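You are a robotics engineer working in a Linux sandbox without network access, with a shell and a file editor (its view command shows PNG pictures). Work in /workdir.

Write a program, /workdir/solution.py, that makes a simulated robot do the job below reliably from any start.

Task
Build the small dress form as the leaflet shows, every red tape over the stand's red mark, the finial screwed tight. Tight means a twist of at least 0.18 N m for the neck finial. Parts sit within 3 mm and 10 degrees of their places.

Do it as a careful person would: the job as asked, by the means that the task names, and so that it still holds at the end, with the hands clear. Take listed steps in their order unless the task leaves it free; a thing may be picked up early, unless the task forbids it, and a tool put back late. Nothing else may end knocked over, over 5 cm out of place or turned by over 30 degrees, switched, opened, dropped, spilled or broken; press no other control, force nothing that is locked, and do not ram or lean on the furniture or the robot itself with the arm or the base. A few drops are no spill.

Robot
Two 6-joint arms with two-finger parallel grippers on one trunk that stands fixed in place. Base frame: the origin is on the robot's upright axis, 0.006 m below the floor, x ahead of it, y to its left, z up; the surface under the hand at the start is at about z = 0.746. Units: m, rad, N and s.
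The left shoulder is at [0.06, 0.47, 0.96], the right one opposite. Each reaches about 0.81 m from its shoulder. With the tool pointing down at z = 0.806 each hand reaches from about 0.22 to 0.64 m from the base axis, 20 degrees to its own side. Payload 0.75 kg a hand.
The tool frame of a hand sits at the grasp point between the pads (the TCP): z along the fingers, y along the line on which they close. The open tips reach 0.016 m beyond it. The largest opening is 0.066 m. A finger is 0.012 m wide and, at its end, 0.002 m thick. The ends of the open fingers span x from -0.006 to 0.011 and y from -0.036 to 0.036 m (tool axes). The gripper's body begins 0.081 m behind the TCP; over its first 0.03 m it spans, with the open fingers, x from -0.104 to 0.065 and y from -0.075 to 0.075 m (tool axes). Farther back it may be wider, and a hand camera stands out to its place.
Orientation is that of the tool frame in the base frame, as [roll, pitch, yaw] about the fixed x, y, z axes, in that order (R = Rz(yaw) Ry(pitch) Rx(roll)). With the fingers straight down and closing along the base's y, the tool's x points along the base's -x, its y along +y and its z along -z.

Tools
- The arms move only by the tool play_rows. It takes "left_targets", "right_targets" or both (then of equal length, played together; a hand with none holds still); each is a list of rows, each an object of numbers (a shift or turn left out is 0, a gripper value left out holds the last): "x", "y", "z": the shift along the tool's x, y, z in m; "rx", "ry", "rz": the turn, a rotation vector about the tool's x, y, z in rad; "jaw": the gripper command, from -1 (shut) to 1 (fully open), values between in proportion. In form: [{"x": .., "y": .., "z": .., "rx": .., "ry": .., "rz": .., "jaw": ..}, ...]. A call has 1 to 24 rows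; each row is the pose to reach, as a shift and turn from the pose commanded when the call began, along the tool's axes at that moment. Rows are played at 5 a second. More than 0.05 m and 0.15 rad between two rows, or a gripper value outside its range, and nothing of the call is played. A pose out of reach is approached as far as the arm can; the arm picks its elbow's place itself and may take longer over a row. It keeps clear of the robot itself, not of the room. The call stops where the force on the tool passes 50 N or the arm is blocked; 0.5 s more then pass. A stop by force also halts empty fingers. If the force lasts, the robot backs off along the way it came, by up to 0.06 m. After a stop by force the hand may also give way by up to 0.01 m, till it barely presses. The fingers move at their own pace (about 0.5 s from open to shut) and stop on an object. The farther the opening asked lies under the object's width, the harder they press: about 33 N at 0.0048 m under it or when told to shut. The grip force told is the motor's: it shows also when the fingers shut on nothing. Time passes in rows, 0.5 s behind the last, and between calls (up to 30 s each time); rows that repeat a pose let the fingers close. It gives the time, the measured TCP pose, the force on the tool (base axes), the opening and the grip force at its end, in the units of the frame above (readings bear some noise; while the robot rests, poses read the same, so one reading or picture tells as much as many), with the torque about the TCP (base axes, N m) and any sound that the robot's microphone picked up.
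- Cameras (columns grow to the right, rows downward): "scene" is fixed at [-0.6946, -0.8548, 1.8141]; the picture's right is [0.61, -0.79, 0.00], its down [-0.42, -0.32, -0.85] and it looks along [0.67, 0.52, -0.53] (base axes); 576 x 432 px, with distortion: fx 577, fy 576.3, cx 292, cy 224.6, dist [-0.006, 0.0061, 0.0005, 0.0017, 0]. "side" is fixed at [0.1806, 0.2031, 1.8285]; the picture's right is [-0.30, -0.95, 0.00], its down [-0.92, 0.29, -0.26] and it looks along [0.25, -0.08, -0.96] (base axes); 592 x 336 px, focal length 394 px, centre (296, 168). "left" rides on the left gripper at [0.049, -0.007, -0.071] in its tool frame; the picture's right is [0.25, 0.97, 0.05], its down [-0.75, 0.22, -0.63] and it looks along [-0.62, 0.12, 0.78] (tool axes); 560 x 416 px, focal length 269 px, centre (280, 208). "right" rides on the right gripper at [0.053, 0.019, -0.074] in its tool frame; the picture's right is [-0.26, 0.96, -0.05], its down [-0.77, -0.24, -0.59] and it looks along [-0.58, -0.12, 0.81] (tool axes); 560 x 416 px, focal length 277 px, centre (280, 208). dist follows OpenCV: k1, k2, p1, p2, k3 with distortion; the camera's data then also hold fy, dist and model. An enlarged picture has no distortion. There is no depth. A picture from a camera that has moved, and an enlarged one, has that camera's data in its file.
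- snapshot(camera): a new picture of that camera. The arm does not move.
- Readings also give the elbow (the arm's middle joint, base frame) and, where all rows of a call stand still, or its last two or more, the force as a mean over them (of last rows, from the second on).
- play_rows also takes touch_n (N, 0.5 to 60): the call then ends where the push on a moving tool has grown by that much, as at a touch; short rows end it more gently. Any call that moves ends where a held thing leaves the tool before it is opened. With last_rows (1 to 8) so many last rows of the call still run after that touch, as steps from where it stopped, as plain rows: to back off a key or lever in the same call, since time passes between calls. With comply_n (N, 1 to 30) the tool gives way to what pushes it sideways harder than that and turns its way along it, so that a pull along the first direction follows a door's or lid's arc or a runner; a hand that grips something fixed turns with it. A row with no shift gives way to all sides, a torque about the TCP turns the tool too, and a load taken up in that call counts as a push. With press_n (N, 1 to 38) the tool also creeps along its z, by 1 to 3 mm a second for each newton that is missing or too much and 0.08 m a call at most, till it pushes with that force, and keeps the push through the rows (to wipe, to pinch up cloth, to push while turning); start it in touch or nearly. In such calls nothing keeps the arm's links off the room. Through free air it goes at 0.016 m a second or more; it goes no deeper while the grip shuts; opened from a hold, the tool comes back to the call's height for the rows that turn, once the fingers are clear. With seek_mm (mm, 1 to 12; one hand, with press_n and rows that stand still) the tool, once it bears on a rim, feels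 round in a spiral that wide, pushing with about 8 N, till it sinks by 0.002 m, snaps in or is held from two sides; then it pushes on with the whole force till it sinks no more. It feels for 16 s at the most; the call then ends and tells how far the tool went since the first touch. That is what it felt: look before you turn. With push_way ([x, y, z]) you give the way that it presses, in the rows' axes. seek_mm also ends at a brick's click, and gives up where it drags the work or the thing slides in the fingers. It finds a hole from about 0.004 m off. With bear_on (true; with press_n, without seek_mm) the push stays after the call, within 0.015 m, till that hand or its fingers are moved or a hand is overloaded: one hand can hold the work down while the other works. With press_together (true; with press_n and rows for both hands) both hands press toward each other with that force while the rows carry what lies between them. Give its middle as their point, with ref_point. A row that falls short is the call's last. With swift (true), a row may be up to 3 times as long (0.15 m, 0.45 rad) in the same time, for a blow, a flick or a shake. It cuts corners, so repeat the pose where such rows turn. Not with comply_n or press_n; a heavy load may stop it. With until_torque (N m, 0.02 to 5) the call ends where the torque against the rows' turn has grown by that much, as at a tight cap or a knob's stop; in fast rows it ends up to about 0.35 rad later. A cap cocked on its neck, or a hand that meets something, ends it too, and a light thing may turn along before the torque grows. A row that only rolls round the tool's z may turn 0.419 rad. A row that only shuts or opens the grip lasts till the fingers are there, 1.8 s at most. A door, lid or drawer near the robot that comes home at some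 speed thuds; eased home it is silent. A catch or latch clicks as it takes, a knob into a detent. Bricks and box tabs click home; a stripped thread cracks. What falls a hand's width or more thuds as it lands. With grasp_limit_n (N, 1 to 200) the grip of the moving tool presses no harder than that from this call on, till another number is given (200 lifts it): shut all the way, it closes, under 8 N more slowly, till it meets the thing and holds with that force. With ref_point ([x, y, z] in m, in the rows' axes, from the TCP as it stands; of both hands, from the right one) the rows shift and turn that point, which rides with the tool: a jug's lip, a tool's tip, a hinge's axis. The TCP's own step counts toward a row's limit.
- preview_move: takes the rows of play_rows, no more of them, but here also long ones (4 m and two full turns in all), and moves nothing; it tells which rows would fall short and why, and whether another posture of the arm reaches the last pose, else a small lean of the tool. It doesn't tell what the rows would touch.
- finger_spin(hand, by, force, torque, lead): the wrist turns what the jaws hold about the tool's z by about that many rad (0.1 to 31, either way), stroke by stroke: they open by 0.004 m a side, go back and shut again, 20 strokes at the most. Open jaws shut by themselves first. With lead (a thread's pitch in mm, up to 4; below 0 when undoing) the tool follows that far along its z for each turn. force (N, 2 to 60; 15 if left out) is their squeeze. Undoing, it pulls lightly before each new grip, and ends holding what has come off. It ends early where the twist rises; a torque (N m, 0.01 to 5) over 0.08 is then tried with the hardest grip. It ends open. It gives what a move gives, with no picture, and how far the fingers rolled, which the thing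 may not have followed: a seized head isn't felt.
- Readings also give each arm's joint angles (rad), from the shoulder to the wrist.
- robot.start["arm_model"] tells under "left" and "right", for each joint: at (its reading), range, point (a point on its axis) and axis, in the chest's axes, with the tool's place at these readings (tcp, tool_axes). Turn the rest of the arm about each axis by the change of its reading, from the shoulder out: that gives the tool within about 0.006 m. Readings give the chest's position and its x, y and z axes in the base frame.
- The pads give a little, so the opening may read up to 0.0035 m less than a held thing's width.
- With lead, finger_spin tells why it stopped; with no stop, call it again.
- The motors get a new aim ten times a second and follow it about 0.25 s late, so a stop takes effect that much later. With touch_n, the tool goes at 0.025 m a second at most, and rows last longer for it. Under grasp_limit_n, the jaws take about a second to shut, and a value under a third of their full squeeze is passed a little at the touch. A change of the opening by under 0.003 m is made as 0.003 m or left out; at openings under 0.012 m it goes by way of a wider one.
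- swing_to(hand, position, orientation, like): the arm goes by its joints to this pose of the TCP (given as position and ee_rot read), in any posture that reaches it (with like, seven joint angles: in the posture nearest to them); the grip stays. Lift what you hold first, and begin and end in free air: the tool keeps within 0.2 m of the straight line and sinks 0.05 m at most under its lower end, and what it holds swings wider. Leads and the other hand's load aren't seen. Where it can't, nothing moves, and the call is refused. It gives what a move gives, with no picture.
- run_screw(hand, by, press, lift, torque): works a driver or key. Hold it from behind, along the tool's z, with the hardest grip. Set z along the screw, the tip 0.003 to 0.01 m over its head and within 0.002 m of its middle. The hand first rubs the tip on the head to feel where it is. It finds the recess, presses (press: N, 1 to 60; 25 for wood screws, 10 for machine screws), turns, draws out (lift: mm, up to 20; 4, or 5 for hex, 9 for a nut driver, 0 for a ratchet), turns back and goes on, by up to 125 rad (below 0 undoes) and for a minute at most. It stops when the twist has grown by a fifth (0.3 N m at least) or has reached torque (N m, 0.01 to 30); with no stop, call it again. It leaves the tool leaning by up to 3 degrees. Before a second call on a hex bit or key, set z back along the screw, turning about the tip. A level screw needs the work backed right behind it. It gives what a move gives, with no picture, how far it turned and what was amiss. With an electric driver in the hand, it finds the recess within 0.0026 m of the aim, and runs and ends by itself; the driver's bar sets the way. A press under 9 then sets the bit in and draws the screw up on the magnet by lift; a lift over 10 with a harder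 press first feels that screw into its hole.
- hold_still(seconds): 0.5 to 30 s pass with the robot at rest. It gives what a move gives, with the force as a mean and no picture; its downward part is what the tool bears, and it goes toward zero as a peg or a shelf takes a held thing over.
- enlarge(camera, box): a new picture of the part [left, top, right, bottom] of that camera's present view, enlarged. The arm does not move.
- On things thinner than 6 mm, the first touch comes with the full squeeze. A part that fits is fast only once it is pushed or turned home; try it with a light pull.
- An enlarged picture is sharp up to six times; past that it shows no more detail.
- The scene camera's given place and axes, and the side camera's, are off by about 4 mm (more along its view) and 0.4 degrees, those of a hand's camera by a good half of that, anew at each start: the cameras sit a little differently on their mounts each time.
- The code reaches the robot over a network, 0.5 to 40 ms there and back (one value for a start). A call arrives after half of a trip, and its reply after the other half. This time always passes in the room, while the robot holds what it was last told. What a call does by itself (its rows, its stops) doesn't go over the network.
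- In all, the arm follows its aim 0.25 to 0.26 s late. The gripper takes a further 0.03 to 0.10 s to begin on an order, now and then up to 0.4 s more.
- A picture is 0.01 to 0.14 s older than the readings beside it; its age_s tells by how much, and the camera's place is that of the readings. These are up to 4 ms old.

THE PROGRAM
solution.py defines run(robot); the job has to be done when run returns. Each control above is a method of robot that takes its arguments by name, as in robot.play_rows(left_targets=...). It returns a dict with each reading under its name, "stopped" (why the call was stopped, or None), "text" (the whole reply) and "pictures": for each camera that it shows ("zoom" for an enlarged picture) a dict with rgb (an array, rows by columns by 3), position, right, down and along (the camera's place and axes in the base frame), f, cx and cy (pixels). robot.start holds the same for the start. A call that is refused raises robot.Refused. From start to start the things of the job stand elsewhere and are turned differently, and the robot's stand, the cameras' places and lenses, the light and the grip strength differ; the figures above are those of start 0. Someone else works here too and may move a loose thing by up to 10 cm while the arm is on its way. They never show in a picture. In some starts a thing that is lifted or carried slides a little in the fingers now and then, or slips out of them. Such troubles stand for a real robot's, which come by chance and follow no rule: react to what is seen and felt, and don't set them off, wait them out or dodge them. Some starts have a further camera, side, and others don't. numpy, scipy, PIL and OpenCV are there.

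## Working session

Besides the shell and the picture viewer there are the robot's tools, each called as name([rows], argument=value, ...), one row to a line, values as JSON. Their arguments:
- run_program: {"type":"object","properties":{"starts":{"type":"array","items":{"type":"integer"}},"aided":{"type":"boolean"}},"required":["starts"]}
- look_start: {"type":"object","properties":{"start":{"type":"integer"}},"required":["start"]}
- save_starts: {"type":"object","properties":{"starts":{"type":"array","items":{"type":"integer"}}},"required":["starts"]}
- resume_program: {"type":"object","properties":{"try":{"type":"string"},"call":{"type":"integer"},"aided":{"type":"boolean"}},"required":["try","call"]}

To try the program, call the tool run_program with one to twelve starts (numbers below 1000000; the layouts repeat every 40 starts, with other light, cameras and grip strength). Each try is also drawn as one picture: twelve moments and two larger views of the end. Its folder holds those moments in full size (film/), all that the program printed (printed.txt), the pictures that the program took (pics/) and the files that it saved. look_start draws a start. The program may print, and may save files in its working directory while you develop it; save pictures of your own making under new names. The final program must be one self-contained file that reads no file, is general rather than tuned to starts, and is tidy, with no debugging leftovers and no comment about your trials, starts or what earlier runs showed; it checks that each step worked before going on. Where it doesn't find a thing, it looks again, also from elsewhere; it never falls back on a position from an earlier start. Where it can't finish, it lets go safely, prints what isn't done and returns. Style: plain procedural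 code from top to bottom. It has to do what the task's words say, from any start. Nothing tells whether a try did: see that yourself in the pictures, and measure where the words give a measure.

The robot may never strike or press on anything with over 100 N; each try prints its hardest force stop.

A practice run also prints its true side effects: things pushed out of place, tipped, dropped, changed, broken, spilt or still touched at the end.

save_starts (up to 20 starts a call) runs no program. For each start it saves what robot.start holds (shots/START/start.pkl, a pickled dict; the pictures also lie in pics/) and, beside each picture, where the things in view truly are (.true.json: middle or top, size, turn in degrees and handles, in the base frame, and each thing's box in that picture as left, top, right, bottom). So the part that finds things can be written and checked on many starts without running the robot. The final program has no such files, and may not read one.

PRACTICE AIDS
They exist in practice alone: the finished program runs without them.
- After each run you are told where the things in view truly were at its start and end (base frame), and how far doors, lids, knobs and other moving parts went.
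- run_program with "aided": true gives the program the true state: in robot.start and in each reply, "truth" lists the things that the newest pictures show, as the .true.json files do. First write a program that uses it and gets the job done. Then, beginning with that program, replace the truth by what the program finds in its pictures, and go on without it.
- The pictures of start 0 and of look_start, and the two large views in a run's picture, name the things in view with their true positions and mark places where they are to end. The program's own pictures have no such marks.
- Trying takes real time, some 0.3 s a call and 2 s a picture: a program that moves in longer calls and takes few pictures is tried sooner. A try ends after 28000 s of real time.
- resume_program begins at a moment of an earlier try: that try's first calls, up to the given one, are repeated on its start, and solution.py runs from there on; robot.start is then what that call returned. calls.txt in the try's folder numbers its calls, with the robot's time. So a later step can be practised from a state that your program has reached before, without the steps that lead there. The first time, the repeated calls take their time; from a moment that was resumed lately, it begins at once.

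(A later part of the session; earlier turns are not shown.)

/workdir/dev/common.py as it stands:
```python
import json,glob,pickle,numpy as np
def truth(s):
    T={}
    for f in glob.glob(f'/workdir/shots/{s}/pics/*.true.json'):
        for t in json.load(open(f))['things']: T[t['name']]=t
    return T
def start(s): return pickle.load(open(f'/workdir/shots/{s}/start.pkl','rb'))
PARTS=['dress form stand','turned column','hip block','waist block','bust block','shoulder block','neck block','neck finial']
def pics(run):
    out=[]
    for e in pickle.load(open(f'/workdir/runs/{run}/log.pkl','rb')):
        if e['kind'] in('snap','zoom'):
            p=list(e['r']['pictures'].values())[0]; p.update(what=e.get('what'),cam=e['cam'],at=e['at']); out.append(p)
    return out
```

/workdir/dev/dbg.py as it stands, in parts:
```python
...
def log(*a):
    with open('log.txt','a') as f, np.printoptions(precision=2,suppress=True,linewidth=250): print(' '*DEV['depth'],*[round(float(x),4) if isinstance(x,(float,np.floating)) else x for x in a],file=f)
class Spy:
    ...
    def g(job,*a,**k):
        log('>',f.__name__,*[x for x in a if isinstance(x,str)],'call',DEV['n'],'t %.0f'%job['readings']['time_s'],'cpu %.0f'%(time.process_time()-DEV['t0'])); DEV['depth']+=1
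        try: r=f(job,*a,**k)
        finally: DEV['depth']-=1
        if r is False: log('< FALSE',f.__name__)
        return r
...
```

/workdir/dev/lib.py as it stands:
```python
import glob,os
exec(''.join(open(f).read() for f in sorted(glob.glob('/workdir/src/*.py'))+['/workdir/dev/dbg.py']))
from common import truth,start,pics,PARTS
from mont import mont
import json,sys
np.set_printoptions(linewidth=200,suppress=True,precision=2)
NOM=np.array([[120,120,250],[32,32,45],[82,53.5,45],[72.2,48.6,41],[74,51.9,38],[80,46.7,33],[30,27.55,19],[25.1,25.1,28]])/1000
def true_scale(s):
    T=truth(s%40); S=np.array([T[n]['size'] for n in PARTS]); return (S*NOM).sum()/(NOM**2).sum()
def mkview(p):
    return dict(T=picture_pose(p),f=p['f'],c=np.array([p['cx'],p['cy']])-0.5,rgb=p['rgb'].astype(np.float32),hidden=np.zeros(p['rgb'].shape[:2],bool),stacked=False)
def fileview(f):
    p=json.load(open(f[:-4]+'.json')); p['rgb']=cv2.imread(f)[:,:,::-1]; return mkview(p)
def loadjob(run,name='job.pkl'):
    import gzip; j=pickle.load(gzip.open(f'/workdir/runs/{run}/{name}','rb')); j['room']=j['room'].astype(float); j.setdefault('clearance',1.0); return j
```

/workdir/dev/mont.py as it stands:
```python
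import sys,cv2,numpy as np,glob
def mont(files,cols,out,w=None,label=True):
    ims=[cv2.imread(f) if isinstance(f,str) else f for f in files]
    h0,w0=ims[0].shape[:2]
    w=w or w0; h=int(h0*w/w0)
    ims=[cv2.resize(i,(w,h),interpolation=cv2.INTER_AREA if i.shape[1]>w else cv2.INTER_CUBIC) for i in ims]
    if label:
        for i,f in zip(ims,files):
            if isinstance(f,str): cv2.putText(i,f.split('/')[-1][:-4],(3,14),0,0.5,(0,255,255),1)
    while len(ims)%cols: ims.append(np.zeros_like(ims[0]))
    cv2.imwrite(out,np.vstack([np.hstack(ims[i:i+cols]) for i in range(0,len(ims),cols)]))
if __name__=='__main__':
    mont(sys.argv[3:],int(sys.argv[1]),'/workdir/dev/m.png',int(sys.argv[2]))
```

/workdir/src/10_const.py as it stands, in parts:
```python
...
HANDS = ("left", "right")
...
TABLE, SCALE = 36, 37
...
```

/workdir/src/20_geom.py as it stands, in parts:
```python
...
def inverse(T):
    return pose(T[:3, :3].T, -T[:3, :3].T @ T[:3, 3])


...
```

```bash
cd /workdir && grep -n -B14 -A3 "SETBACK" runs/030_start18/log.txt | cut -c1-175 | sed -n 17,100p
```

```text
24-  lower 53 (tip-165) lag 2.1 [ 0.93 -0.33] [-0.6, -1.2, 2.0]
25-  lower 13 (tip-205) lag 1.4 [0.8  0.62] [-4.6, -2.2, 2.4]
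26-  lower -7 (tip-225) lag 5.5 [1.04 1.82] [-7.2, -6.1, 11.4]
27-  look 154 right column True 0.96 0.88 off [ 0.3  1.1 -0.8  0.3  0.2  0.1] err [-1.   0.8  0.1  0.   0. ]
28- > take left hip call 154 t 219 cpu 21
29-  look 161 left hip True 0.83 0.81 off [ 0.9 -1.  -2.1 -0.1 -0.4  0.3] err [-2.6  0.4  0.1  0.4  0. ]
30-  in hand 170 hip 0.61 0.8 opening 0.066 moved [-0.1  0.4 -0.2 -0.1  0.  -0. ] err [-2.5  1.  -0.2  0.4  0. ]
31-  in hand 173 hip 0.66 0.8 opening 0.0496 moved [-0.4  0.2  0.1 -0.  -0.  -0. ] err [-2.7  1.4  0.3  0.1  0. ]
32- > set_down left call 173 t 251 cpu 21
33-  ODD 175 play_rows {'stopped': 'stopped in row 19 (left hand): the held thing left the tool; the commanded pose is now the measured one', 'stopped in row 19 (left hand)': 
34: SETBACK 175 the hip is not where it should be
35- > find hip call 176 t 262 cpu 22
36- look 186 right stand True 0.96 0.94 off [-0.2  0.1 -1.4  0.1  0.1 -0.1] err [-1.5  0.8 -0.4  0.1  0. ]
37- look 189 right stand True 0.98 0.94 off [ 0.5  0.1 -0.3  0.  -0.  -0. ] err [-1.   0.9 -0.3  0.1  0. ]
38- > take right hip call 189 t 292 cpu 23
39-  look 192 right hip True 0.88 1.0 off [ 1.  -0.  -0.1  0.   0.1 -0. ] err [-2.1  1.  -0.1  0.6  0. ]
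40-  in hand 200 hip 0.94 1.0 opening 0.066 moved [-0.2 -0.  -0.1  0.1 -0.  -0. ] err [-2.4  1.  -0.1  0.6  0. ]
41-  in hand 203 hip 0.91 1.0 opening 0.0496 moved [-0.4  0.3  0.1 -0.  -0.1  0. ] err [-1.5  0.9 -0.2  0.5  0. ]
42- > thread_on right call 203 t 312 cpu 24
43-  look 206 left stand True 0.93 0.96 off [-1.1 -1.9  0.6 -0.   0.2 -0. ] err [-2.5 -1.2  0.6  0.1  0. ]
44-  in hand 207 hip 0.9 1.0 opening 0.0496 moved [-0.2 -0.6 -1.8  2.7 -2.3  0.4] err [-2.1  0.8  0.3 -0.2  3. ]
45: SETBACK 207 the hip has slid too far in the fingers
46- > set_down right call 207 t 320 cpu 24
47-  in hand 210 hip 0.9 1.0 opening 0.0494 moved [-1.1 -2.7 -2.5  2.3 -1.1 -0.7] err [-1.4  1.3 -0.1 -0.3  2. ]
48-  look 217 right hip True 0.88 1.0 off [ 0.3 -0.2 -0.2  0.1 -0.1  0. ] err [-1.6  0.7 -0.2  0.5  0. ]
49- > take right hip call 217 t 335 cpu 26
50-  look 219 right hip True 0.88 1.0 off [-0.1  0.   0.1  0.1 -0.  -0. ] err [-1.7  0.7  0.1  0.5  0. ]
51-  in hand 223 hip 0.9 1.0 opening 0.066 moved [-0.   0.2 -0.2  0.  -0.   0. ] err [-1.7  0.9 -0.1  0.5  0. ]
52-  ODD 225 play_rows {'stopped': 'stopped in row 6 (right hand): the held thing left the tool; the commanded pose is now the measured one', 'stopped in row 6 (right hand)': 
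53: SETBACK 225 the hip is not where it should be
54- > find hip call 226 t 346 cpu 26
55- > take right hip call 229 t 351 cpu 26
56-  look 231 right hip True 0.87 1.0 off [-0.   0.2 -0.   0.1 -0.   0.1] err [-1.6  1.8 -0.   0.3  0. ]
--
91-  lower 107 (tip-26) lag 2.2 [ 0.03 -0.54] [-0.3, 0.9, 1.2]
92-  lower 88 (tip-45) lag 1.5 [-0.07  0.03] [-0.1, 1.5, 2.8]
93-  lower 48 (tip-85) lag 2.8 [0.55 0.37] [-2.0, -1.1, 3.9]
94-  lower 8 (tip-125) lag 3.4 [0.59 0.01] [-0.8, 0.2, 2.2]
95-  lower -7 (tip-140) lag 7.0 [1.24 1.11] [-5.8, -7.1, 12.6]
96-  look 326 right waist True 0.75 0.89 off [ 1.   1.2 -0.3  0.4  0.3 -0.7] err [-1.4  1.2 -0.1 -1.5  0. ]
97- look 328 right stand True 0.95 0.96 off [ 0.2  0.7 -0.2  0.1  0.   0.3] err [-1.1  1.3 -0.3  0.5  0. ]
98- look 331 right stand True 0.95 0.85 off [ 0.1 -0.5 -0.6 -0.   0.  -0.1] err [-1.   0.7 -0.7  0.4  0. ]
99- > take right bust call 331 t 506 cpu 33
100-  look 335 right bust True 0.82 1.0 off [-0.7 -0.5 -2.9  0.2  0.   0. ] err [-0.5  1.6  0.1  0.3  0. ]
101-  in hand 342 bust 0.79 1.0 opening 0.066 moved [-0.   0.  -0.4  0.2 -0.2  0.1] err [-0.6  1.6 -0.1  0.4  0. ]
102-  in hand 345 bust 0.87 1.0 opening 0.0484 moved [-0.9  0.8  0.5  0.7  0.5 -0.4] err [-0.6  1.8 -0.3  0.   1. ]
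103- > thread_on right call 345 t 528 cpu 33
104-  ODD 346 play_rows {'stopped': 'stopped in row 11 (right hand): the held thing left the tool; the commanded pose is now the measured one', 'stopped in row 11 (right hand)
105: SETBACK 346 the bust is not where it should be
106- > find bust call 347 t 533 cpu 34
107- > clear_hands call 421 t 678 cpu 40
```

View /workdir/runs/030_start18/film.png

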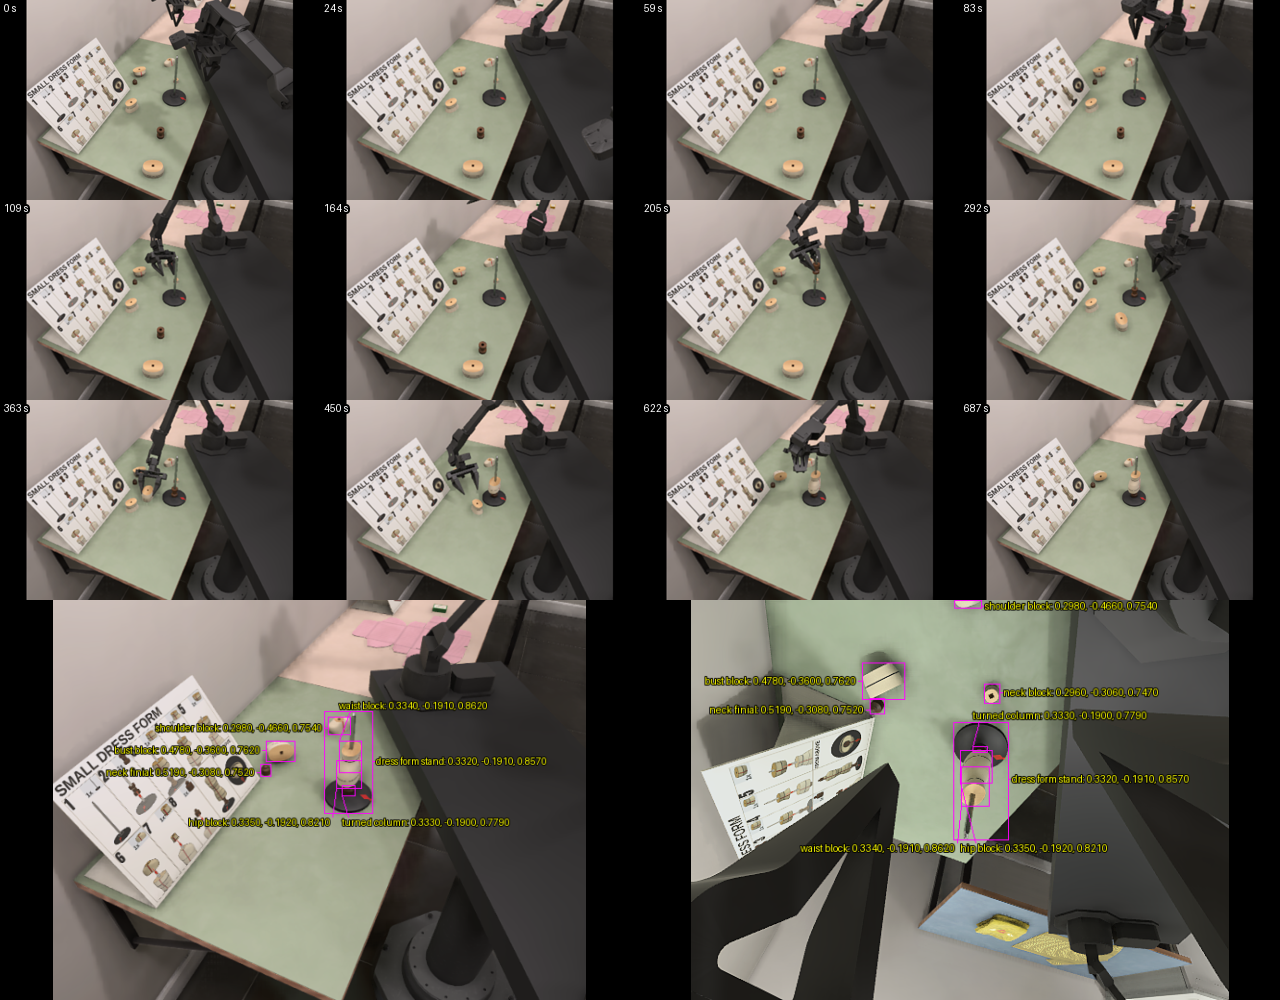

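```bash
cd /workdir; grep -c "held thing left" runs/0{25,26,29,30}_*/log.txt | grep -v ":0"; grep -h "held thing left" runs/0{25,26,29,30}_*/log.txt | cut -c1-60; for r in 030_start14 030_start20 030_start16 030_start19; do echo == $r; grep -B3 SETBACK runs/$r/log.txt | cut -c1-170; done; sed -n 340,348p runs/030_start18/calls.txt | cut -c1-200; cat runs/030_start18/printed.txt | tail -3; ls runs/030_start18 | head -30
```

```text
runs/029_start4/log.txt:1
runs/030_start18/log.txt:3
  ODD 257 play_rows {'stopped': 'stopped in row 6 (left hand
  ODD 175 play_rows {'stopped': 'stopped in row 19 (left han
  ODD 225 play_rows {'stopped': 'stopped in row 6 (right han
  ODD 346 play_rows {'stopped': 'stopped in row 11 (right ha
== 030_start14
 look 248 right stand True 0.98 0.96 off [ 0.2  0.1 -0.2  0.1  0.1 -0.1] err [ 2.9 -3.3  1.5 -0.5  0. ]
 > take right waist call 248 t 351 cpu 34
  look 251 right waist False 0.63 1.0 plain True
 SETBACK 251 the waist is not where it should be
--
  look 260 right waist True 0.9 1.0 off [-0.6 -0.2 -0.2  0.   0.1  0. ] err [ 1.4 -4.   0.5 -0.2  0. ]
 > take right waist call 260 t 377 cpu 35
  look 264 right waist False 0.56 1.0 plain True
 SETBACK 264 the waist is not where it should be
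--
 > set_down left call 317 t 483 cpu 39
  in hand 320 bust 0.84 1.0 opening 0.0532 moved [ 0.2 -0.   0.4 -0.2  0.2 -0. ] err [ 7.  -2.8  1.  -0.3  2. ]
  look 327 left bust False 0.63 0.83 plain True
 SETBACK 327 the bust is not where it should be
== 030_start20
  look 438 right neck True 0.96 0.51 off [  -0.3   -0.6    0.4   -0.     0.1 -179.5] err [   1.7    6.9   -0.3 -179.4    0. ]
 > take left finial call 438 t 660 cpu 42
  look 444 left finial False 0.0 1.0 plain True
 SETBACK 444 the finial is not where it should be
== 030_start16
  look 268 left hip True 0.83 0.92 off [ 0.3 -0.3  0.2  0.  -0.2  0.1] err [-1.3  0.9  0.   0.6  0. ]
 > take right waist call 268 t 362 cpu 37
  look 275 right waist False 0.05 1.0 plain True
 SETBACK 275 the waist is not where it should be
--
  lower 1 (tip-8) lag 8.7 [ 0.87 -0.57] [6.4, -8.3, 5.4]
  lower 14 (tip+5) lag -0.6 [0.21 0.04] [-5.1, 7.5, -3.9]
  lower 34 (tip+25) lag 3.5 [0.55 0.69] [0.6, -0.1, 0.3]
 SETBACK 654 the rod's tip is not found
== 030_start19
 > thread_on right call 413 t 592 cpu 45
  look 416 left stand True 0.98 0.84 off [ 0.4 -1.7 -1.6  0.2  0.1  0.1] err [-1.4 -0.4 -1.8 -0.4  0. ]
  in hand 417 neck 0.91 1.0 opening 0.0245 moved [ 0.4 -0.   0.1 -0.   0.  -0. ] err [-1.5  0.9  0.5  0.8  6. ]
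 SETBACK 417 the neck has slid too far in the fingers
340 523.9 s play_rows
341 524.8 s play_rows
342 524.8 s enlarge
343 526.5 s play_rows
344 528.2 s play_rows
345 528.2 s enlarge
346 531.6 s play_rows
347 532.7 s play_rows
348 536.0 s play_rows
setback: the hip is not where it should be
setback: the bust is not where it should be
Not done: the bust cannot be found. Not on the stand: bust, shoulder, neck, finial.
calls.txt
film
film.png
fits.pkl
job.pkl
job0.pkl
job106.pkl
job115.pkl
job129.pkl
job154.pkl
job173.pkl
job176.pkl
job181.pkl
job203.pkl
job207.pkl
job217.pkl
job226.pkl
job229.pkl
job239.pkl
job261.pkl
job276.pkl
job286.pkl
job304.pkl
job326.pkl
job345.pkl
job347.pkl
log.txt
pics
printed.txt
rec.pkl
```

```bash
cd /workdir && cat src/40_edges.py src/45_table.py
```

```text
# ---------------------------------------------------------------- fitting a shape to a picture

def build_mesh(shape):
    """Rings of points round the part's axis, and the edges between its facets with both facets' normals."""
    rows = np.array([r + r[1:] * 2 if len(r) == 2 else r for r in shape["rows"]], float) / 1000
    angle = np.arange(72) * np.pi / 36
    c, s = np.cos(angle), np.sin(angle)
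    rings = []
    for k, (z, a, front, back) in enumerate(rows):
        n = 200 if k in shape.get("square", ()) else shape.get("power", 2)
        r = (abs(c) ** n + abs(s) ** n) ** (-1 / n)
        rings.append(np.c_[a * r * c, np.where(s < 0, front, back) * r * s, np.full(72, z)])
    V = np.array(rings)
    W = np.roll(V, -1, 1)
    cap = np.tile(UP, (1, 72, 1))
    N = np.concatenate([-cap, unit(np.cross(W[1:] - V[:-1], V[1:] - W[:-1])), cap])
    pairs = ((V, V[:-1]), (W, V[1:]), (N[:-1], np.roll(N[1:-1], 1, 1)), (N[1:], N[1:-1]))
    edges = [np.concatenate([a.reshape(-1, 3), b.reshape(-1, 3)]) for a, b in pairs]
    return dict(shape, rows=rows, V=V, N=N, edges=edges, height=rows[-1, 0], radius=rows[:, 1].max(),
                marks=surface_marks(shape, V, N))


def on_wall(V, N, z, column):
    """Points and normals of the side wall at heights z, in the given columns of the mesh."""
    levels = V[:, 0, 2]
    k = np.clip(np.searchsorted(levels, z) - 1, 0, len(levels) - 2)
    t = ((z - levels[k]) / (levels[k + 1] - levels[k]))[:, None]
    return V[k, column] * (1 - t) + V[k + 1, column] * t, unit(N[k + 1, column] + N[k + 1, column - 1])


def along_polygon(corners, steps):
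    corners = np.array(corners, float)
    side = np.roll(corners, -1, 0) - corners
    t = np.linspace(0.2, 0.8, steps)[None, :, None]
    return (corners[:, None] + t * side[:, None]).reshape(-1, 3), np.repeat(unit(side), steps, 0)


def surface_marks(shape, V, N):
    """Lines drawn on a part, as rows of: point, direction, two normals that must face the camera, kind."""
    marks = []
    top, columns = V[-1, 0, 2], np.arange(0, 72, 2)

    def add(points, directions, first, second, kind):
        first, second = np.broadcast_to(first, points.shape), np.broadcast_to(second, points.shape)
        marks.append(np.c_[points, unit(directions), first, second, np.full(len(points), kind)])

    for level, z, way in ((-1, top, 1), (0, 0.0, -1)):
        if "hole" in shape:
            ring, h = V[level], shape["hole"] / 1000
            add(ring[columns], way * (ring[columns + 1] - ring[columns - 1]), way * UP, N[level - way, columns], RIM)
            add(*along_polygon([(h, h, z), (-h, h, z), (-h, -h, z), (h, -h, z)][::way], 6), way * UP, way * UP, HOLE)
        if "bore" in shape:
            out = unit(V[0, ::3] * [1, 1, 0])
            add(out * shape["bore"] / 1000 + z * UP, way * np.cross(UP, out), way * UP, way * UP, HOLE)
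    if "band" in shape:
        points, normals = on_wall(V, N, np.full(36, shape["band"] / 1000), columns)
        sideways = unit(np.cross(UP, normals))
        add(points + BAND_PROUD * normals, sideways, normals, unit(np.cross(sideways, V[-1, columns] - points)), BAND)
    if "hole" in shape:
        points, normals = on_wall(V, N, np.linspace(0.1, 0.92, 12) * top, np.full(12, 54))
        add(points + TAPE_PROUD * normals, np.cross(normals, [1, 0, 0]), normals, N[-2, 54], TAPE)
    if "diamond" in shape:
        far, near, half, mid, z0, z1, z2 = np.array(shape["diamond"]) / 1000
        add(*along_polygon([(0, -far, z0), (half, -mid, z1), (0, -near, z2), (-half, -mid, z1)], 6), UP, UP, DIAMOND)
    return np.concatenate(marks) if marks else np.zeros((0, 13))


MESH = {name: build_mesh(shape) for name, shape in SHAPES.items()}


def project(view, points):
    """Pixels and depths of points given in the base frame."""
    local = (np.asarray(points) - view["T"][:3, 3]) @ view["T"][:3, :3]
    return local[..., :2] / np.maximum(local[..., 2:], 0.005) * view["f"] + view["c"], local[..., 2]


def inside(view, uv, border=0):
    h, w = view["rgb"].shape[:2]
    return (uv[..., 0] >= border) & (uv[..., 1] >= border) & (uv[..., 0] <= w - 1 - border) & (uv[..., 1] <= h - 1 - border)


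def lookup(image, uv):
    h, w = image.shape[:2]
    return image[np.clip(np.rint(uv[..., 1]), 0, h - 1).astype(int), np.clip(np.rint(uv[..., 0]), 0, w - 1).astype(int)]


def fill_hull(mask, uv):
    if len(uv) > 2:
        cv2.fillConvexPoly(mask, cv2.convexHull((np.clip(uv, -2e4, 2e4) * 8).astype(np.int32)), 1, shift=3)


def silhouette(view, name, T, scale):
    uv, depth = project(view, carry(T, MESH[name]["V"] * scale))
    mask = np.zeros(view["rgb"].shape[:2], np.uint8)
    for k in range(len(uv) - 1):
        fill_hull(mask, uv[k:k + 2][depth[k:k + 2] > 0.005])
    return mask


def behind_fingers(view, points):
    """Which points the fingers hide, for a view in which a part may stand in front of them."""
    if "fingers" not in view:
        return np.zeros(len(points), bool)
    tool, jaws = view["fingers"]
    x, y, z = 1000 * carry(inverse(tool), np.linspace(points, view["T"][:3, 3], 20)).T
    levels, *sides = np.array(FINGER_SECTIONS[::-1]).T
    low, high, inner, outer = (np.interp(z, levels, side) for side in sides)
    out = abs(y) - 500 * jaws
    return ((z < levels[-1]) & (x > low) & (x < high) & (out > inner + 0.5) & (out < outer + 2)).any(1)


def expected_edges(view, name, T, scale):
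    """Points of the part where the picture should show an edge or a line, with their normals in the picture."""
    mesh = MESH[name]
    eye = carry(inverse(T), view["T"][:3, 3]) / scale
    A, B, first, second = mesh["edges"]
    d1, d2 = ((eye - A) * first).sum(1), ((eye - A) * second).sum(1)
    k = np.flatnonzero(d1 * d2 < 0)
    length = np.r_[0, np.cumsum(norm(unit(A[k] - eye) - unit(B[k] - eye)))]
    where = np.interp(np.linspace(0.002, 0.998, mesh.get("samples", 110)) * length[-1], length, np.arange(len(length)))
    k = k[where.astype(int)]
    points = A[k] + (where % 1)[:, None] * (B[k] - A[k])
    normals = first[k] * abs(d2[k, None]) + second[k] * abs(d1[k, None])
    marks = mesh["marks"]
    ray = unit(eye - marks[:, :3])
    facing = np.minimum((ray * marks[:, 6:9]).sum(1), (ray * marks[:, 9:12]).sum(1)) > 0.22
    kinds = np.r_[np.full(len(points), OUTLINE), marks[facing, 12]].astype(int)
    points = np.r_[points, marks[facing, :3]]
    normals = np.r_[normals, np.cross(marks[facing, 3:6], ray[facing])]
    normals = unit((normals @ T[:3, :3].T @ view["T"][:3, :3])[:, :2])
    uv, depth = project(view, carry(T, points * scale))
    outer = (kinds != OUTLINE) | (lookup(silhouette(view, name, T, scale), uv + 2 * normals) == 0) | ~inside(view, uv, 3)
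    seam = view["stacked"] & (points[:, 2] < 0.001)
    kept = outer & ~seam & (depth > 0.015) & ~behind_fingers(view, carry(T, points * scale))
    return [a[kept] for a in (points, uv, normals, kinds)]


def visible(view, uv):
    return inside(view, uv, 3) & ~lookup(view["hidden"], uv)


def share_shown(view, name, edges):
    """How much of a part, or of the stand's foot, the picture can show."""
    counted = edges[0][:, 2] < (0.02 if name == "stand" else 1)
    return visible(view, edges[1][counted]).sum() / max(counted.sum(), 1)


def find_edges(view, uv, normals, kinds, reach):
    """For each expected edge: how far along its normal the picture shows it, and how clearly."""
    pitch = max(0.5, reach / 14)
    t = np.arange(-20, 21) * pitch
    profile = 0
    for side in (-1.2, 0, 1.2):
        at = (uv + side * normals[:, ::-1] * [1, -1])[:, None] + t[None, :, None] * normals[:, None]
        profile = profile + cv2.remap(view["rgb"], at.astype(np.float32), None, cv2.INTER_LINEAR, borderMode=cv2.BORDER_REPLICATE) / 3
    blur = max(1.0, 0.9 / pitch)
    level = ndimage.gaussian_filter1d(profile, 3 * blur, axis=1) + 25
    slope = ndimage.gaussian_filter1d(profile, blur, axis=1, order=1) * 3 * blur
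    rise = slope / level
    brighter, redder, bluer = rise.mean(2), rise[..., 0] - rise[..., 1], rise[..., 2] - rise[..., 1]
    wide = max(blur, view["px_per_mm"] * 0.6 / pitch)
    dip = (ndimage.gaussian_filter1d(profile, wide, axis=1, order=2) / level).mean(2) * 2 * wide ** 2
    wide = max(blur, view["px_per_mm"] * 1.5 / pitch)
    red = (profile[..., 0] - profile[..., 1]) / (profile[..., 0] + profile[..., 1] + 30)
    streak = -ndimage.gaussian_filter1d(red, wide, axis=1, order=2, mode="nearest") * 2 * wide ** 2 * (wide < 7)
    outline = np.sqrt((0.3 * brighter) ** 2 + np.minimum(redder, 0.3 * redder) ** 2 * 4 + (0.5 * bluer) ** 2)
    strength = np.choose(kinds[:, None], [outline, bluer - redder, 0.5 * brighter, dip, streak, -0.5 * redder])
    peak = (strength >= np.roll(strength, 1, 1)) & (strength >= np.roll(strength, -1, 1)) & (abs(t) <= reach)
    merit = np.sqrt(np.clip(strength, 0, 0.5)) * np.exp(-0.7 * (t / reach) ** 2) * peak
    rows, best = np.arange(len(uv)), np.clip(merit.argmax(1), 3, len(t) - 4)
    clear = np.where(merit[rows, best] > 0, strength[rows, best], 0)
    sharp = np.where(np.isin(kinds, (BAND, TAPE))[:, None], strength, norm(slope))
    best = best + np.stack([sharp[rows, best + d] for d in (-1, 0, 1)]).argmax(0) - 1
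    a, b, c = (sharp[rows, best + d] for d in (-1, 0, 1))
    offset = t[best] + pitch * np.clip(0.5 * (a - c) / np.minimum(a - 2 * b + c, -1e-9), -1, 1)
    return offset, np.clip((clear - 0.04) / 0.08, 0, 1)


def edge_jacobian(view, T, points, normals):
    """Pixels that each edge moves along its normal for a twist of the part."""
    R = view["T"][:3, :3]
    local = (points - view["T"][:3, 3]) @ R
    pull = np.c_[normals, -(normals * local[:, :2]).sum(1) / local[:, 2]] * (view["f"] / local[:, 2:]) @ R.T
    return np.c_[pull, np.cross(points - T[:3, 3], pull)]


def fit_shape(view, name, start, scale, spread, reach_mm):
    """Moves the part from `start` till its edges lie on the picture's. spread: how far it may go, as a twist."""
    T = start
    middle = carry(T, UP * min(MESH[name]["height"] / 2, 0.025))
    view["px_per_mm"] = view["f"] / max(project(view, middle)[1], 0.03) / 1000
    fine = max(0.5, 0.12 * view["px_per_mm"])
    reach = max(reach_mm * view["px_per_mm"], 5 * fine)
    prior = np.diag(1 / np.array(spread, float) ** 2)
    reaches = [reach * 0.6 ** k for k in range(12) if reach * 0.6 ** k > 5 * fine]
    for reach in reaches[:1] + reaches + [5 * fine] * 2:
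        edges = expected_edges(view, name, T, scale)
        shown = visible(view, edges[1])
        if shown.sum() < 15:
            return None
        points, uv, normals, kinds = (a[shown] for a in edges)
        offset, clear = find_edges(view, uv, normals, kinds, reach)
        target, sigma = (uv * normals).sum(1) + offset, max(reach / 4, fine)
        for softness in (3, 1.5, 1):
            placed = carry(T, points * scale)
            miss = target - (project(view, placed)[0] * normals).sum(1)
            J = edge_jacobian(view, T, placed, normals)
            weight = clear / (1 + (miss / (sigma * softness)) ** 2) ** 2 / (2 * sigma) ** 2
            info = J.T @ (J * weight[:, None])
            T = nudged(T, np.linalg.solve(info + prior, J.T @ (weight * miss) - prior @ twist_between(start, T)))
    match = clear * np.exp(-0.5 * (miss / (1.8 * fine)) ** 2)
    return dict(name=name, T=T, info=info, score=match[kinds != TAPE].mean(), share=share_shown(view, name, edges), scale=scale,
                edges=(points, normals, target, kinds, match))


def edge_responses(view, shrink, border):
    """For eight directions: how clearly the shrunk picture shows an edge across that direction."""
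    small = cv2.resize(view["rgb"], None, fx=1 / shrink, fy=1 / shrink, interpolation=cv2.INTER_AREA)
    light = np.log(cv2.GaussianBlur(small, (0, 0), 0.6) + 25) @ np.float32([[0.12, 1, 0], [0.12, -1, -0.5], [0.12, 0, 0.5]])
    slope = cv2.Sobel(light, cv2.CV_32F, 1, 0) + 1j * cv2.Sobel(light, cv2.CV_32F, 0, 1)
    doubled = (slope ** 2).sum(2)
    clear = np.clip((np.sqrt(abs(doubled)) - 0.06) / 0.2, 0, 1)
    hidden = cv2.resize(view["hidden"].astype(np.uint8), small.shape[1::-1]) > 0
    maps = []
    for k in range(8):
        match = (clear * np.cos(np.angle(doubled) / 2 - k * np.pi / 8) ** 8).astype(np.float32)
        match = 0.3 * match + 0.7 * cv2.dilate(match, cv2.getStructuringElement(cv2.MORPH_CROSS, (3, 3)))
        maps.append(np.pad(np.where(hidden, 0.35, match), border, constant_values=0.35))
    return np.array(maps, np.float32)


def search_shapes(view, guesses, scale, radius, zooms=(1.0,)):
    """Slides each guess (name, pose) over the picture by up to `radius`. Gives (score, name, pose), the best first."""
    eye, distance = view["T"][:3, 3], project(view, guesses[0][1][:3, 3])[1]
    cell = max(0.0009, min(MESH[name]["radius"] for name, _ in guesses) / 30)
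    shrink = max(1.0, cell * view["f"] / distance)
    reach = int(radius * view["f"] / distance / shrink) + 1
    maps = edge_responses(view, shrink, 2 * reach + 1)
    windows = np.lib.stride_tricks.sliding_window_view(maps, (2 * reach + 1,) * 2, axis=(1, 2))
    results = []
    for name, T in guesses:
        _, uv, normals, kinds = expected_edges(view, name, T, scale)
        uv, normals = uv[kinds != TAPE], normals[kinds != TAPE]
        way = np.rint(np.arctan2(normals[:, 1], normals[:, 0]) * 8 / np.pi).astype(int) % 8
        middle = carry(T, UP * min(MESH[name]["height"] / 2, 0.02))
        centre, depth = project(view, middle)
        best = (0, name, T)
        for zoom in zooms if len(uv) > 15 else ():
            at = np.rint((centre + (uv - centre) * zoom + 0.5) / shrink - 0.5).astype(int) + reach + 1
            at = np.clip(at, 0, np.array(windows.shape[2:0:-1]) - 1)
            _, score, _, where = cv2.minMaxLoc(windows[way, at[:, 1], at[:, 0]].mean(0))
            if score > best[0]:
                ray = np.r_[(centre + (np.array(where) - reach) * shrink - view["c"]) / view["f"], 1]
                best = (score, name, shifted(T, eye + view["T"][:3, :3] @ ray * depth / zoom - middle))
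        results.append(best)
    return sorted(results, key=lambda r: -r[0])

# ---------------------------------------------------------------- telling things from the table

def finger_mask(view, tool, opening):
    mask = np.zeros(view["rgb"].shape[:2], np.uint8)
    for side in (-1, 1):
        uv, depth = project(view, carry(tool, (FINGER + [0, opening / 2, 0]) * [1, side, 1]))
        for k in range(len(FINGER) - 1):
            fill_hull(mask, uv[k:k + 2].reshape(-1, 2))
    return cv2.distanceTransform(1 - mask, cv2.DIST_L2, 3) < 0.03 * view["f"]


def on_level(view, uv, z):
    """Where the rays through these pixels meet the height z; far off for rays that don't."""
    ray = np.concatenate([(uv - view["c"]) / view["f"], np.ones(uv.shape[:-1] + (1,))], -1) @ view["T"][:3, :3].T
    return view["T"][:3, 3] + ray * (z - view["T"][2, 3]) / np.minimum(ray[..., 2:], -1e-3)


def pixel_grid(view):
    return np.indices(view["rgb"].shape[:2])[::-1].transpose(1, 2, 0)


def tint(view):
    """Redness and blueness against green, which shadows leave nearly as they are."""
    light = np.log(cv2.GaussianBlur(view["rgb"], (0, 0), 1.0) + 8)
    return light[..., ::2] - light[..., 1:2]


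def common_tints(tints):
    count = np.histogram2d(*tints.T, 120, [(-1.2, 1.2)] * 2)[0]
    count = ndimage.gaussian_filter(count, 1.2)
    peaks = np.argwhere((count == ndimage.maximum_filter(count, 5)) & (count > 0.15 * count.max()))
    return sorted(((peaks + 0.5) * 0.02 - 1.2).tolist(), key=lambda t: t[0] + 0.3 * t[1])


def table_tint(views, table_z):
    """The greenest of the colours that are common in the work space."""
    tints = []
    for view in views:
        at = on_level(view, pixel_grid(view), table_z)
        near = (norm((at[..., :2] - [0.4, 0]) / [0.2, 0.38]) < 1) & ~view["hidden"] & (view["rgb"][..., 1] > 55)
        tints.append(tint(view)[near])
    return np.array(common_tints(np.concatenate(tints))[0])


def like_tint(view, colour):
    """Mask of the pixels that show a bare top of about this tint."""
    tints, green = tint(view), cv2.GaussianBlur(view["rgb"][..., 1], (0, 0), 1.0)
    usable = ~view["hidden"] & (view["rgb"][..., 0] < 245)
    for width in (0.09, 0.06):
        near = (norm(tints - colour) < width) & usable & (green > 55)
        if near.sum() < 1500:
            return np.zeros(green.shape, bool)
        colour = np.median(tints[near], 0)
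    shade = green / np.median(green[near])
    mask = (norm((tints - colour) / [0.07, 0.1]) < 1) & (shade > 0.35) & (shade < 1.6) & usable
    labels, _ = ndimage.label(ndimage.binary_opening(mask))
    return (labels > 0) & (np.bincount(labels.ravel())[labels] > 400)


def blobs(view, colour, table_z):
    """Patches of a part's size that stand out from the bare table, or that are redder than what is round them."""
    spokes = rot_z(circle(24))[:, :2, 0]
    found = []
    for ground in (view["bare"], cv2.GaussianBlur(tint(view)[..., 0], (0, 0), 1.5) < colour[0] + 0.19):
        depth = cv2.distanceTransform(np.pad(~ground & ~view["hidden"], 1).astype(np.uint8), cv2.DIST_L2, 5)[1:-1, 1:-1]
        smooth = cv2.GaussianBlur(depth, (0, 0), 3)
        peaks = np.argwhere((smooth == ndimage.maximum_filter(smooth, 7)) & (depth > 4))[:, ::-1]
        for uv in peaks[np.argsort(-lookup(depth, peaks))]:
            place = on_level(view, uv, table_z + 0.016)
            pixel, size = project(view, place)[1] / view["f"], lookup(depth, uv)
            ring = uv + spokes * (1.45 * size + 3)
            free = lookup(ground, ring)
            if 0.008 < size * pixel < 0.08 and pixel < 0.0022 and free.mean() > 0.4 and all(norm(uv - b["uv"]) > 1.3 * b["size"] for b in found):
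                shade = np.median(lookup(view["rgb"], uv + spokes * size * 0.55)[:, 1]) / np.median(lookup(view["rgb"], ring[free])[:, 1] + 1)
                found.append(dict(uv=uv, size=size, place=place, radius=size * pixel, shade=shade))
    return found
```

```bash
cd /workdir && grep "held thing left" runs/030_start18/log.txt runs/029_start4/log.txt | cut -c1-700 | sed 's/.*measured one.//' ; cat dev/dbg.py | sed -n 1,62p; ls runs/030_start18/pics | grep -E "^(17[0-6]|20[0-7]|22[2-6]|34[2-7])_.*png" | tr '\n' ' '; grep -B8 -A3 "held thing left" runs/029_start4/log.txt | cut -c1-150
```

```text
}
}
}
}

# ================= DEV ONLY =================
import time,pickle,traceback,functools
LONG=dict(zip(THINGS,['dress form stand','turned column','hip block','waist block','bust block','shoulder block','neck block','neck finial']))
DEV=dict(T={},depth=0,n=0,job=None,t0=time.process_time(),keep=[])
def log(*a):
    with open('log.txt','a') as f, np.printoptions(precision=2,suppress=True,linewidth=250): print(' '*DEV['depth'],*[round(float(x),4) if isinstance(x,(float,np.floating)) else x for x in a],file=f)
class Spy:
    def __init__(s,r): s.r=r; s.start=r.start; s.Refused=r.Refused; DEV['T'].update({t['name']:t for t in r.start.get('truth',[])})
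    def __getattr__(s,k):
        def call(**kw):
            DEV['n']+=1; r=getattr(s.r,k)(**kw); DEV['fresh']={t['name'] for t in r.get('truth') or []}
            DEV['T'].update({t['name']:t for t in r.get('truth') or []})
            odd={a:v for a,v in r.items() if not a.startswith(('left_','right_','chest')) and 'allow' not in a and a not in('time_s','text','pictures','truth','stops so far') and v is not None}
            if odd and k not in('snapshot','enlarge'): log('ODD',DEV['n'],k,odd)
            return r
        return call
def tru(job,n):
    r=job['robot']
    if 'truth' not in r.start: return None
    for c in('side','scene','left','right'):
        if c=='side' and not job.get('side'): continue
        r.snapshot(camera=c)
        if LONG[n] in DEV['fresh']: break
    return DEV['T'][LONG[n]]
def show(job,n,msg=''):
    t=tru(job,n)
    if t: log('TRUE',msg,n,t['centre'],'yaw',t['yaw'],'tilt',t['tilt'],t['foot_top_z'])
    return t
def err(job,n,T,fresh=True):
    t=tru(job,n) if fresh else DEV['T'].get(LONG[n])
    if not t: return ''
    c=carry(T,UP*MESH[n]['height']*job['model'][SCALE]/2+[0,(MESH[n]['rows'][:,3].max()-MESH[n]['rows'][:,2].max())/2,0])
    return np.r_[(c-t['centre'])*1000,np.degrees(wrap(yaw_of(T)-np.radians(t['yaw'])))*(n not in ROUND),t['tilt']].round(1)
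def draw(view,fit,size=300,text=''):
    P,N,tg,K,M=fit['edges']; uv=project(view,carry(fit['T'],P*fit['scale']))[0]
    c=(uv.min(0)+uv.max(0))/2; h=(uv.max(0)-uv.min(0)).max()*0.65; k=size/(2*h)
    rgb=view['rgb'].copy(); rgb[view['hidden']&~ndimage.binary_erosion(view['hidden'])]=(255,255,0)
    im=cv2.warpAffine(rgb.astype(np.uint8)[:,:,::-1],np.array([[k,0,size/2-k*c[0]],[0,k,size/2-k*c[1]]]),(size,size),flags=cv2.INTER_CUBIC)
    for u,m in zip((uv-c)*k+size/2,M): cv2.circle(im,tuple((u*16).astype(int)),18,(255,0,0) if m>0.5 else (0,0,255),-1,cv2.LINE_AA,4)
    cv2.putText(im,'%s %s %.2f %.2f'%(text,fit['name'],fit['score'],fit['share']),(2,12),0,0.42,(0,255,255))
    return im
def dump(job,name='job.pkl'):
    import gzip
    j={k:v for k,v in job.items() if k!='robot'}; j['views']=[]; j['readings']={a:b for a,b in j['readings'].items() if a!='pictures'}
    j['room']=(np.round(np.minimum(j['room'],0.12)*1000)/1000).astype(np.float16); j['lens']={h:dict(p,rgb=np.zeros_like(p['rgb'])) for h,p in j['lens'].items()}
    with gzip.open(name,'wb',compresslevel=3) as f: pickle.dump(j,f)
def traced(f):
    @functools.wraps(f)
    def g(job,*a,**k):
        log('>',f.__name__,*[x for x in a if isinstance(x,str)],'call',DEV['n'],'t %.0f'%job['readings']['time_s'],'cpu %.0f'%(time.process_time()-DEV['t0'])); DEV['depth']+=1
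        try: r=f(job,*a,**k)
        finally: DEV['depth']-=1
        if r is False: log('< FALSE',f.__name__)
        return r
    return g
def trace(*names):
    for n in names: globals()[n]=traced(globals()[n])
def begin(robot):
    job=new_job(Spy(robot)); job['side']='side' in robot.start['pictures']; DEV['job']=job
    for h in HANDS: rise(job,h)
    for h in HANDS: park(job,h)
201_zoom.png 204_zoom.png 223_zoom.png 226_zoom.png 343_zoom.png 346_zoom.png  > set_down right call 229 t 312 cpu 33
  in hand 231 hip 0.93 0.6 opening 0.0554 moved [-0.1  0.  -0.1  0.1  0.1 -0. ] err [ 1.6 -0.9  0.8 -0.1  0. ]
  look 238 right hip True 0.97 0.9 off [ 0.1 -0.3  0.1 -0.1 -0.1 -0.1] err [ 2.4 -1.3  1.  -0.1  0. ]
 look 244 left stand True 0.85 0.7 off [-0.  -0.1 -0.3 -0.   0.1  0.2] err [ 2.7 -1.6  1.1  0.7  0. ]
 look 247 left stand True 0.9 0.95 off [ 0.5  0.7 -0.4 -0.   0.  -0.6] err [ 3.3 -0.9  0.7  0.1  0. ]
 > take left hip call 247 t 348 cpu 35
  look 251 left hip True 0.72 1.0 off [-0.9  0.  -0.9  0.3 -0.  -1. ] err [ 1.5 -1.3  0.1 -1.1  0. ]
  in hand 255 hip 0.82 0.77 opening 0.0655 moved [ 0.6 -0.1 -0.3 -0.1  0.1  0.6] err [ 2.3 -1.3  0.6 -0.5  0. ]
  ODD 257 play_rows {'stopped': 'stopped in row 6 (left hand): the held thing left the tool; the commanded pose is now the measured one', 'stopped in 
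 SETBACK 257 the hip is not where it should be
 > find hip call 258 t 372 cpu 35
 > take left hip call 266 t 392 cpu 36
```

```bash
cd /workdir && grep "held thing left" runs/030_start18/log.txt | cut -c1-600; ls runs/030_start18/pics | grep png | sed -n '60,200p' | tr '\n' ' ' | sed 's/.png//g'; cd dev; python3 - <<'E'
import pickle,cv2,numpy as np
from lib import *
I=[cv2.imdecode(i,1) for i in pickle.load(open('../runs/030_start18/fits.pkl','rb'))]
L=[l for l in open('../runs/030_start18/log.txt') if l.strip().startswith(('look','in hand'))]
print(len(I),len(L))
sel=[i for i,l in enumerate(L) if 'in hand' in l and l.split()[2] in('170','173','203','207','223','342','345')]
for n in (173,203,345):
    j=loadjob('030_start18','job%d.pkl'%n); h=[h for h in HANDS if j['held'][h]][0]; g=inverse(j['held'][h][1]); print(n,h,j['held'][h][0],g[:3,3]*1000,'dip',np.degrees(np.arctan2(-g[2,2],-g[2,0])),'closing',g[:3,1],j['readings'][h+'_grasp_force'],j['model'][SCALE])
cv2.imwrite('m.png',np.hstack([I[i] for i in sel]))
for r in sorted(glob.glob('../runs/030_*')):
    F=[]
    for f in glob.glob(r+'/job[1-9]*.pkl'):
        j=loadjob(r[8:],f.split('/')[-1]); F+=[(j['held'][h][0][:2],j['readings'][h+'_grasp_force']) for h in HANDS if j['held'][h]]
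    print(r[8:],np.round(np.percentile([f[1] for f in F],[0,50,100]),1))
E
```

```text
  ODD 175 play_rows {'stopped': 'stopped in row 19 (left hand): the held thing left the tool; the commanded pose is now the measured one', 'stopped in row 19 (left hand)': 'the held thing left the tool; the commanded pose is now the measured one'}
  ODD 225 play_rows {'stopped': 'stopped in row 6 (right hand): the held thing left the tool; the commanded pose is now the measured one', 'stopped in row 6 (right hand)': 'the held thing left the tool; the commanded pose is now the measured one'}
  ODD 346 play_rows {'stopped': 'stopped in row 11 (right hand): the held thing left the tool; the commanded pose is now the measured one', 'stopped in row 11 (right hand)': 'the held thing left the tool; the commanded pose is now the measured one'}
089_zoom 090_zoom 093_right 094_zoom 095_zoom 096_zoom 097_zoom 098_zoom 101_right 102_zoom 103_zoom 104_zoom 105_zoom 106_zoom 107_zoom 116_zoom 120_zoom 122_zoom 126_zoom 135_left 136_zoom 137_zoom 147_zoom 151_zoom 154_zoom 159_zoom 160_zoom 164_zoom 166_side 167_side 183_zoom 191_zoom 201_zoom 204_zoom 211_left 212_zoom 213_zoom 219_zoom 223_zoom 226_zoom 235_zoom 238_zoom 241_zoom 242_zoom 246_zoom 253_zoom 255_zoom 259_zoom 265_right 266_zoom 268_zoom 273_zoom 277_zoom 280_zoom 281_zoom 284_zoom 286_side 287_side 300_zoom 304_zoom 313_zoom 316_zoom 319_zoom 327_zoom 329_zoom 331_zoom 336_zoom 343_zoom 346_zoom 349_zoom 350_zoom 353_zoom 356_side 357_side 369_zoom 371_zoom 375_zoom 379_zoom 386_zoom 390_zoom 395_right 396_zoom 397_zoom 399_right 400_zoom 401_zoom 404_right 405_zoom 406_zoom 410_right 411_zoom 415_right 416_zoom 419_right 420_zoom 423_right 424_zoom 425_zoom 428_right 429_zoom 432_right 433_zoom 434_zoom 437_right 438_zoom 442_right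 443_zoom 446_right 447_zoom 448_zoom 449_zoom 452_right 459_left 460_zoom 461_zoom 467_right 469_right 470_zoom 51 51
173 left hip [-0.78  1.53 29.77] dip 45.11542959891354 closing [-0.  1.  0.] 30.8 0.9470194913686394
203 right hip [ 5.39  2.08 24.13] dip 138.70608197389143 closing [ 0.  1. -0.] 31.0 0.9468109015983451
345 right bust [ 0.69 -2.45 27.02] dip 45.43929686782286 closing [ 0.16 -0.99 -0.02] 30.8 0.946967015688313
030_start10 [32.2 33.1 33.3]
030_start11 [32.3 33.  33.6]
030_start12 [32.3 32.7 33.7]
030_start14 [31.  31.7 32.4]
030_start15 [32.3 32.8 33.2]
030_start16 [32.2 33.  33.6]
030_start17 [32.3 32.9 33.3]
030_start18 [30.8 30.8 31.2]
030_start19 [30.7 32.7 33.6]
030_start20 [32.6 33.  33.5]
030_start4 [32.5 33.  33.5]
030_start9 [32.7 33.1 33.3]
```

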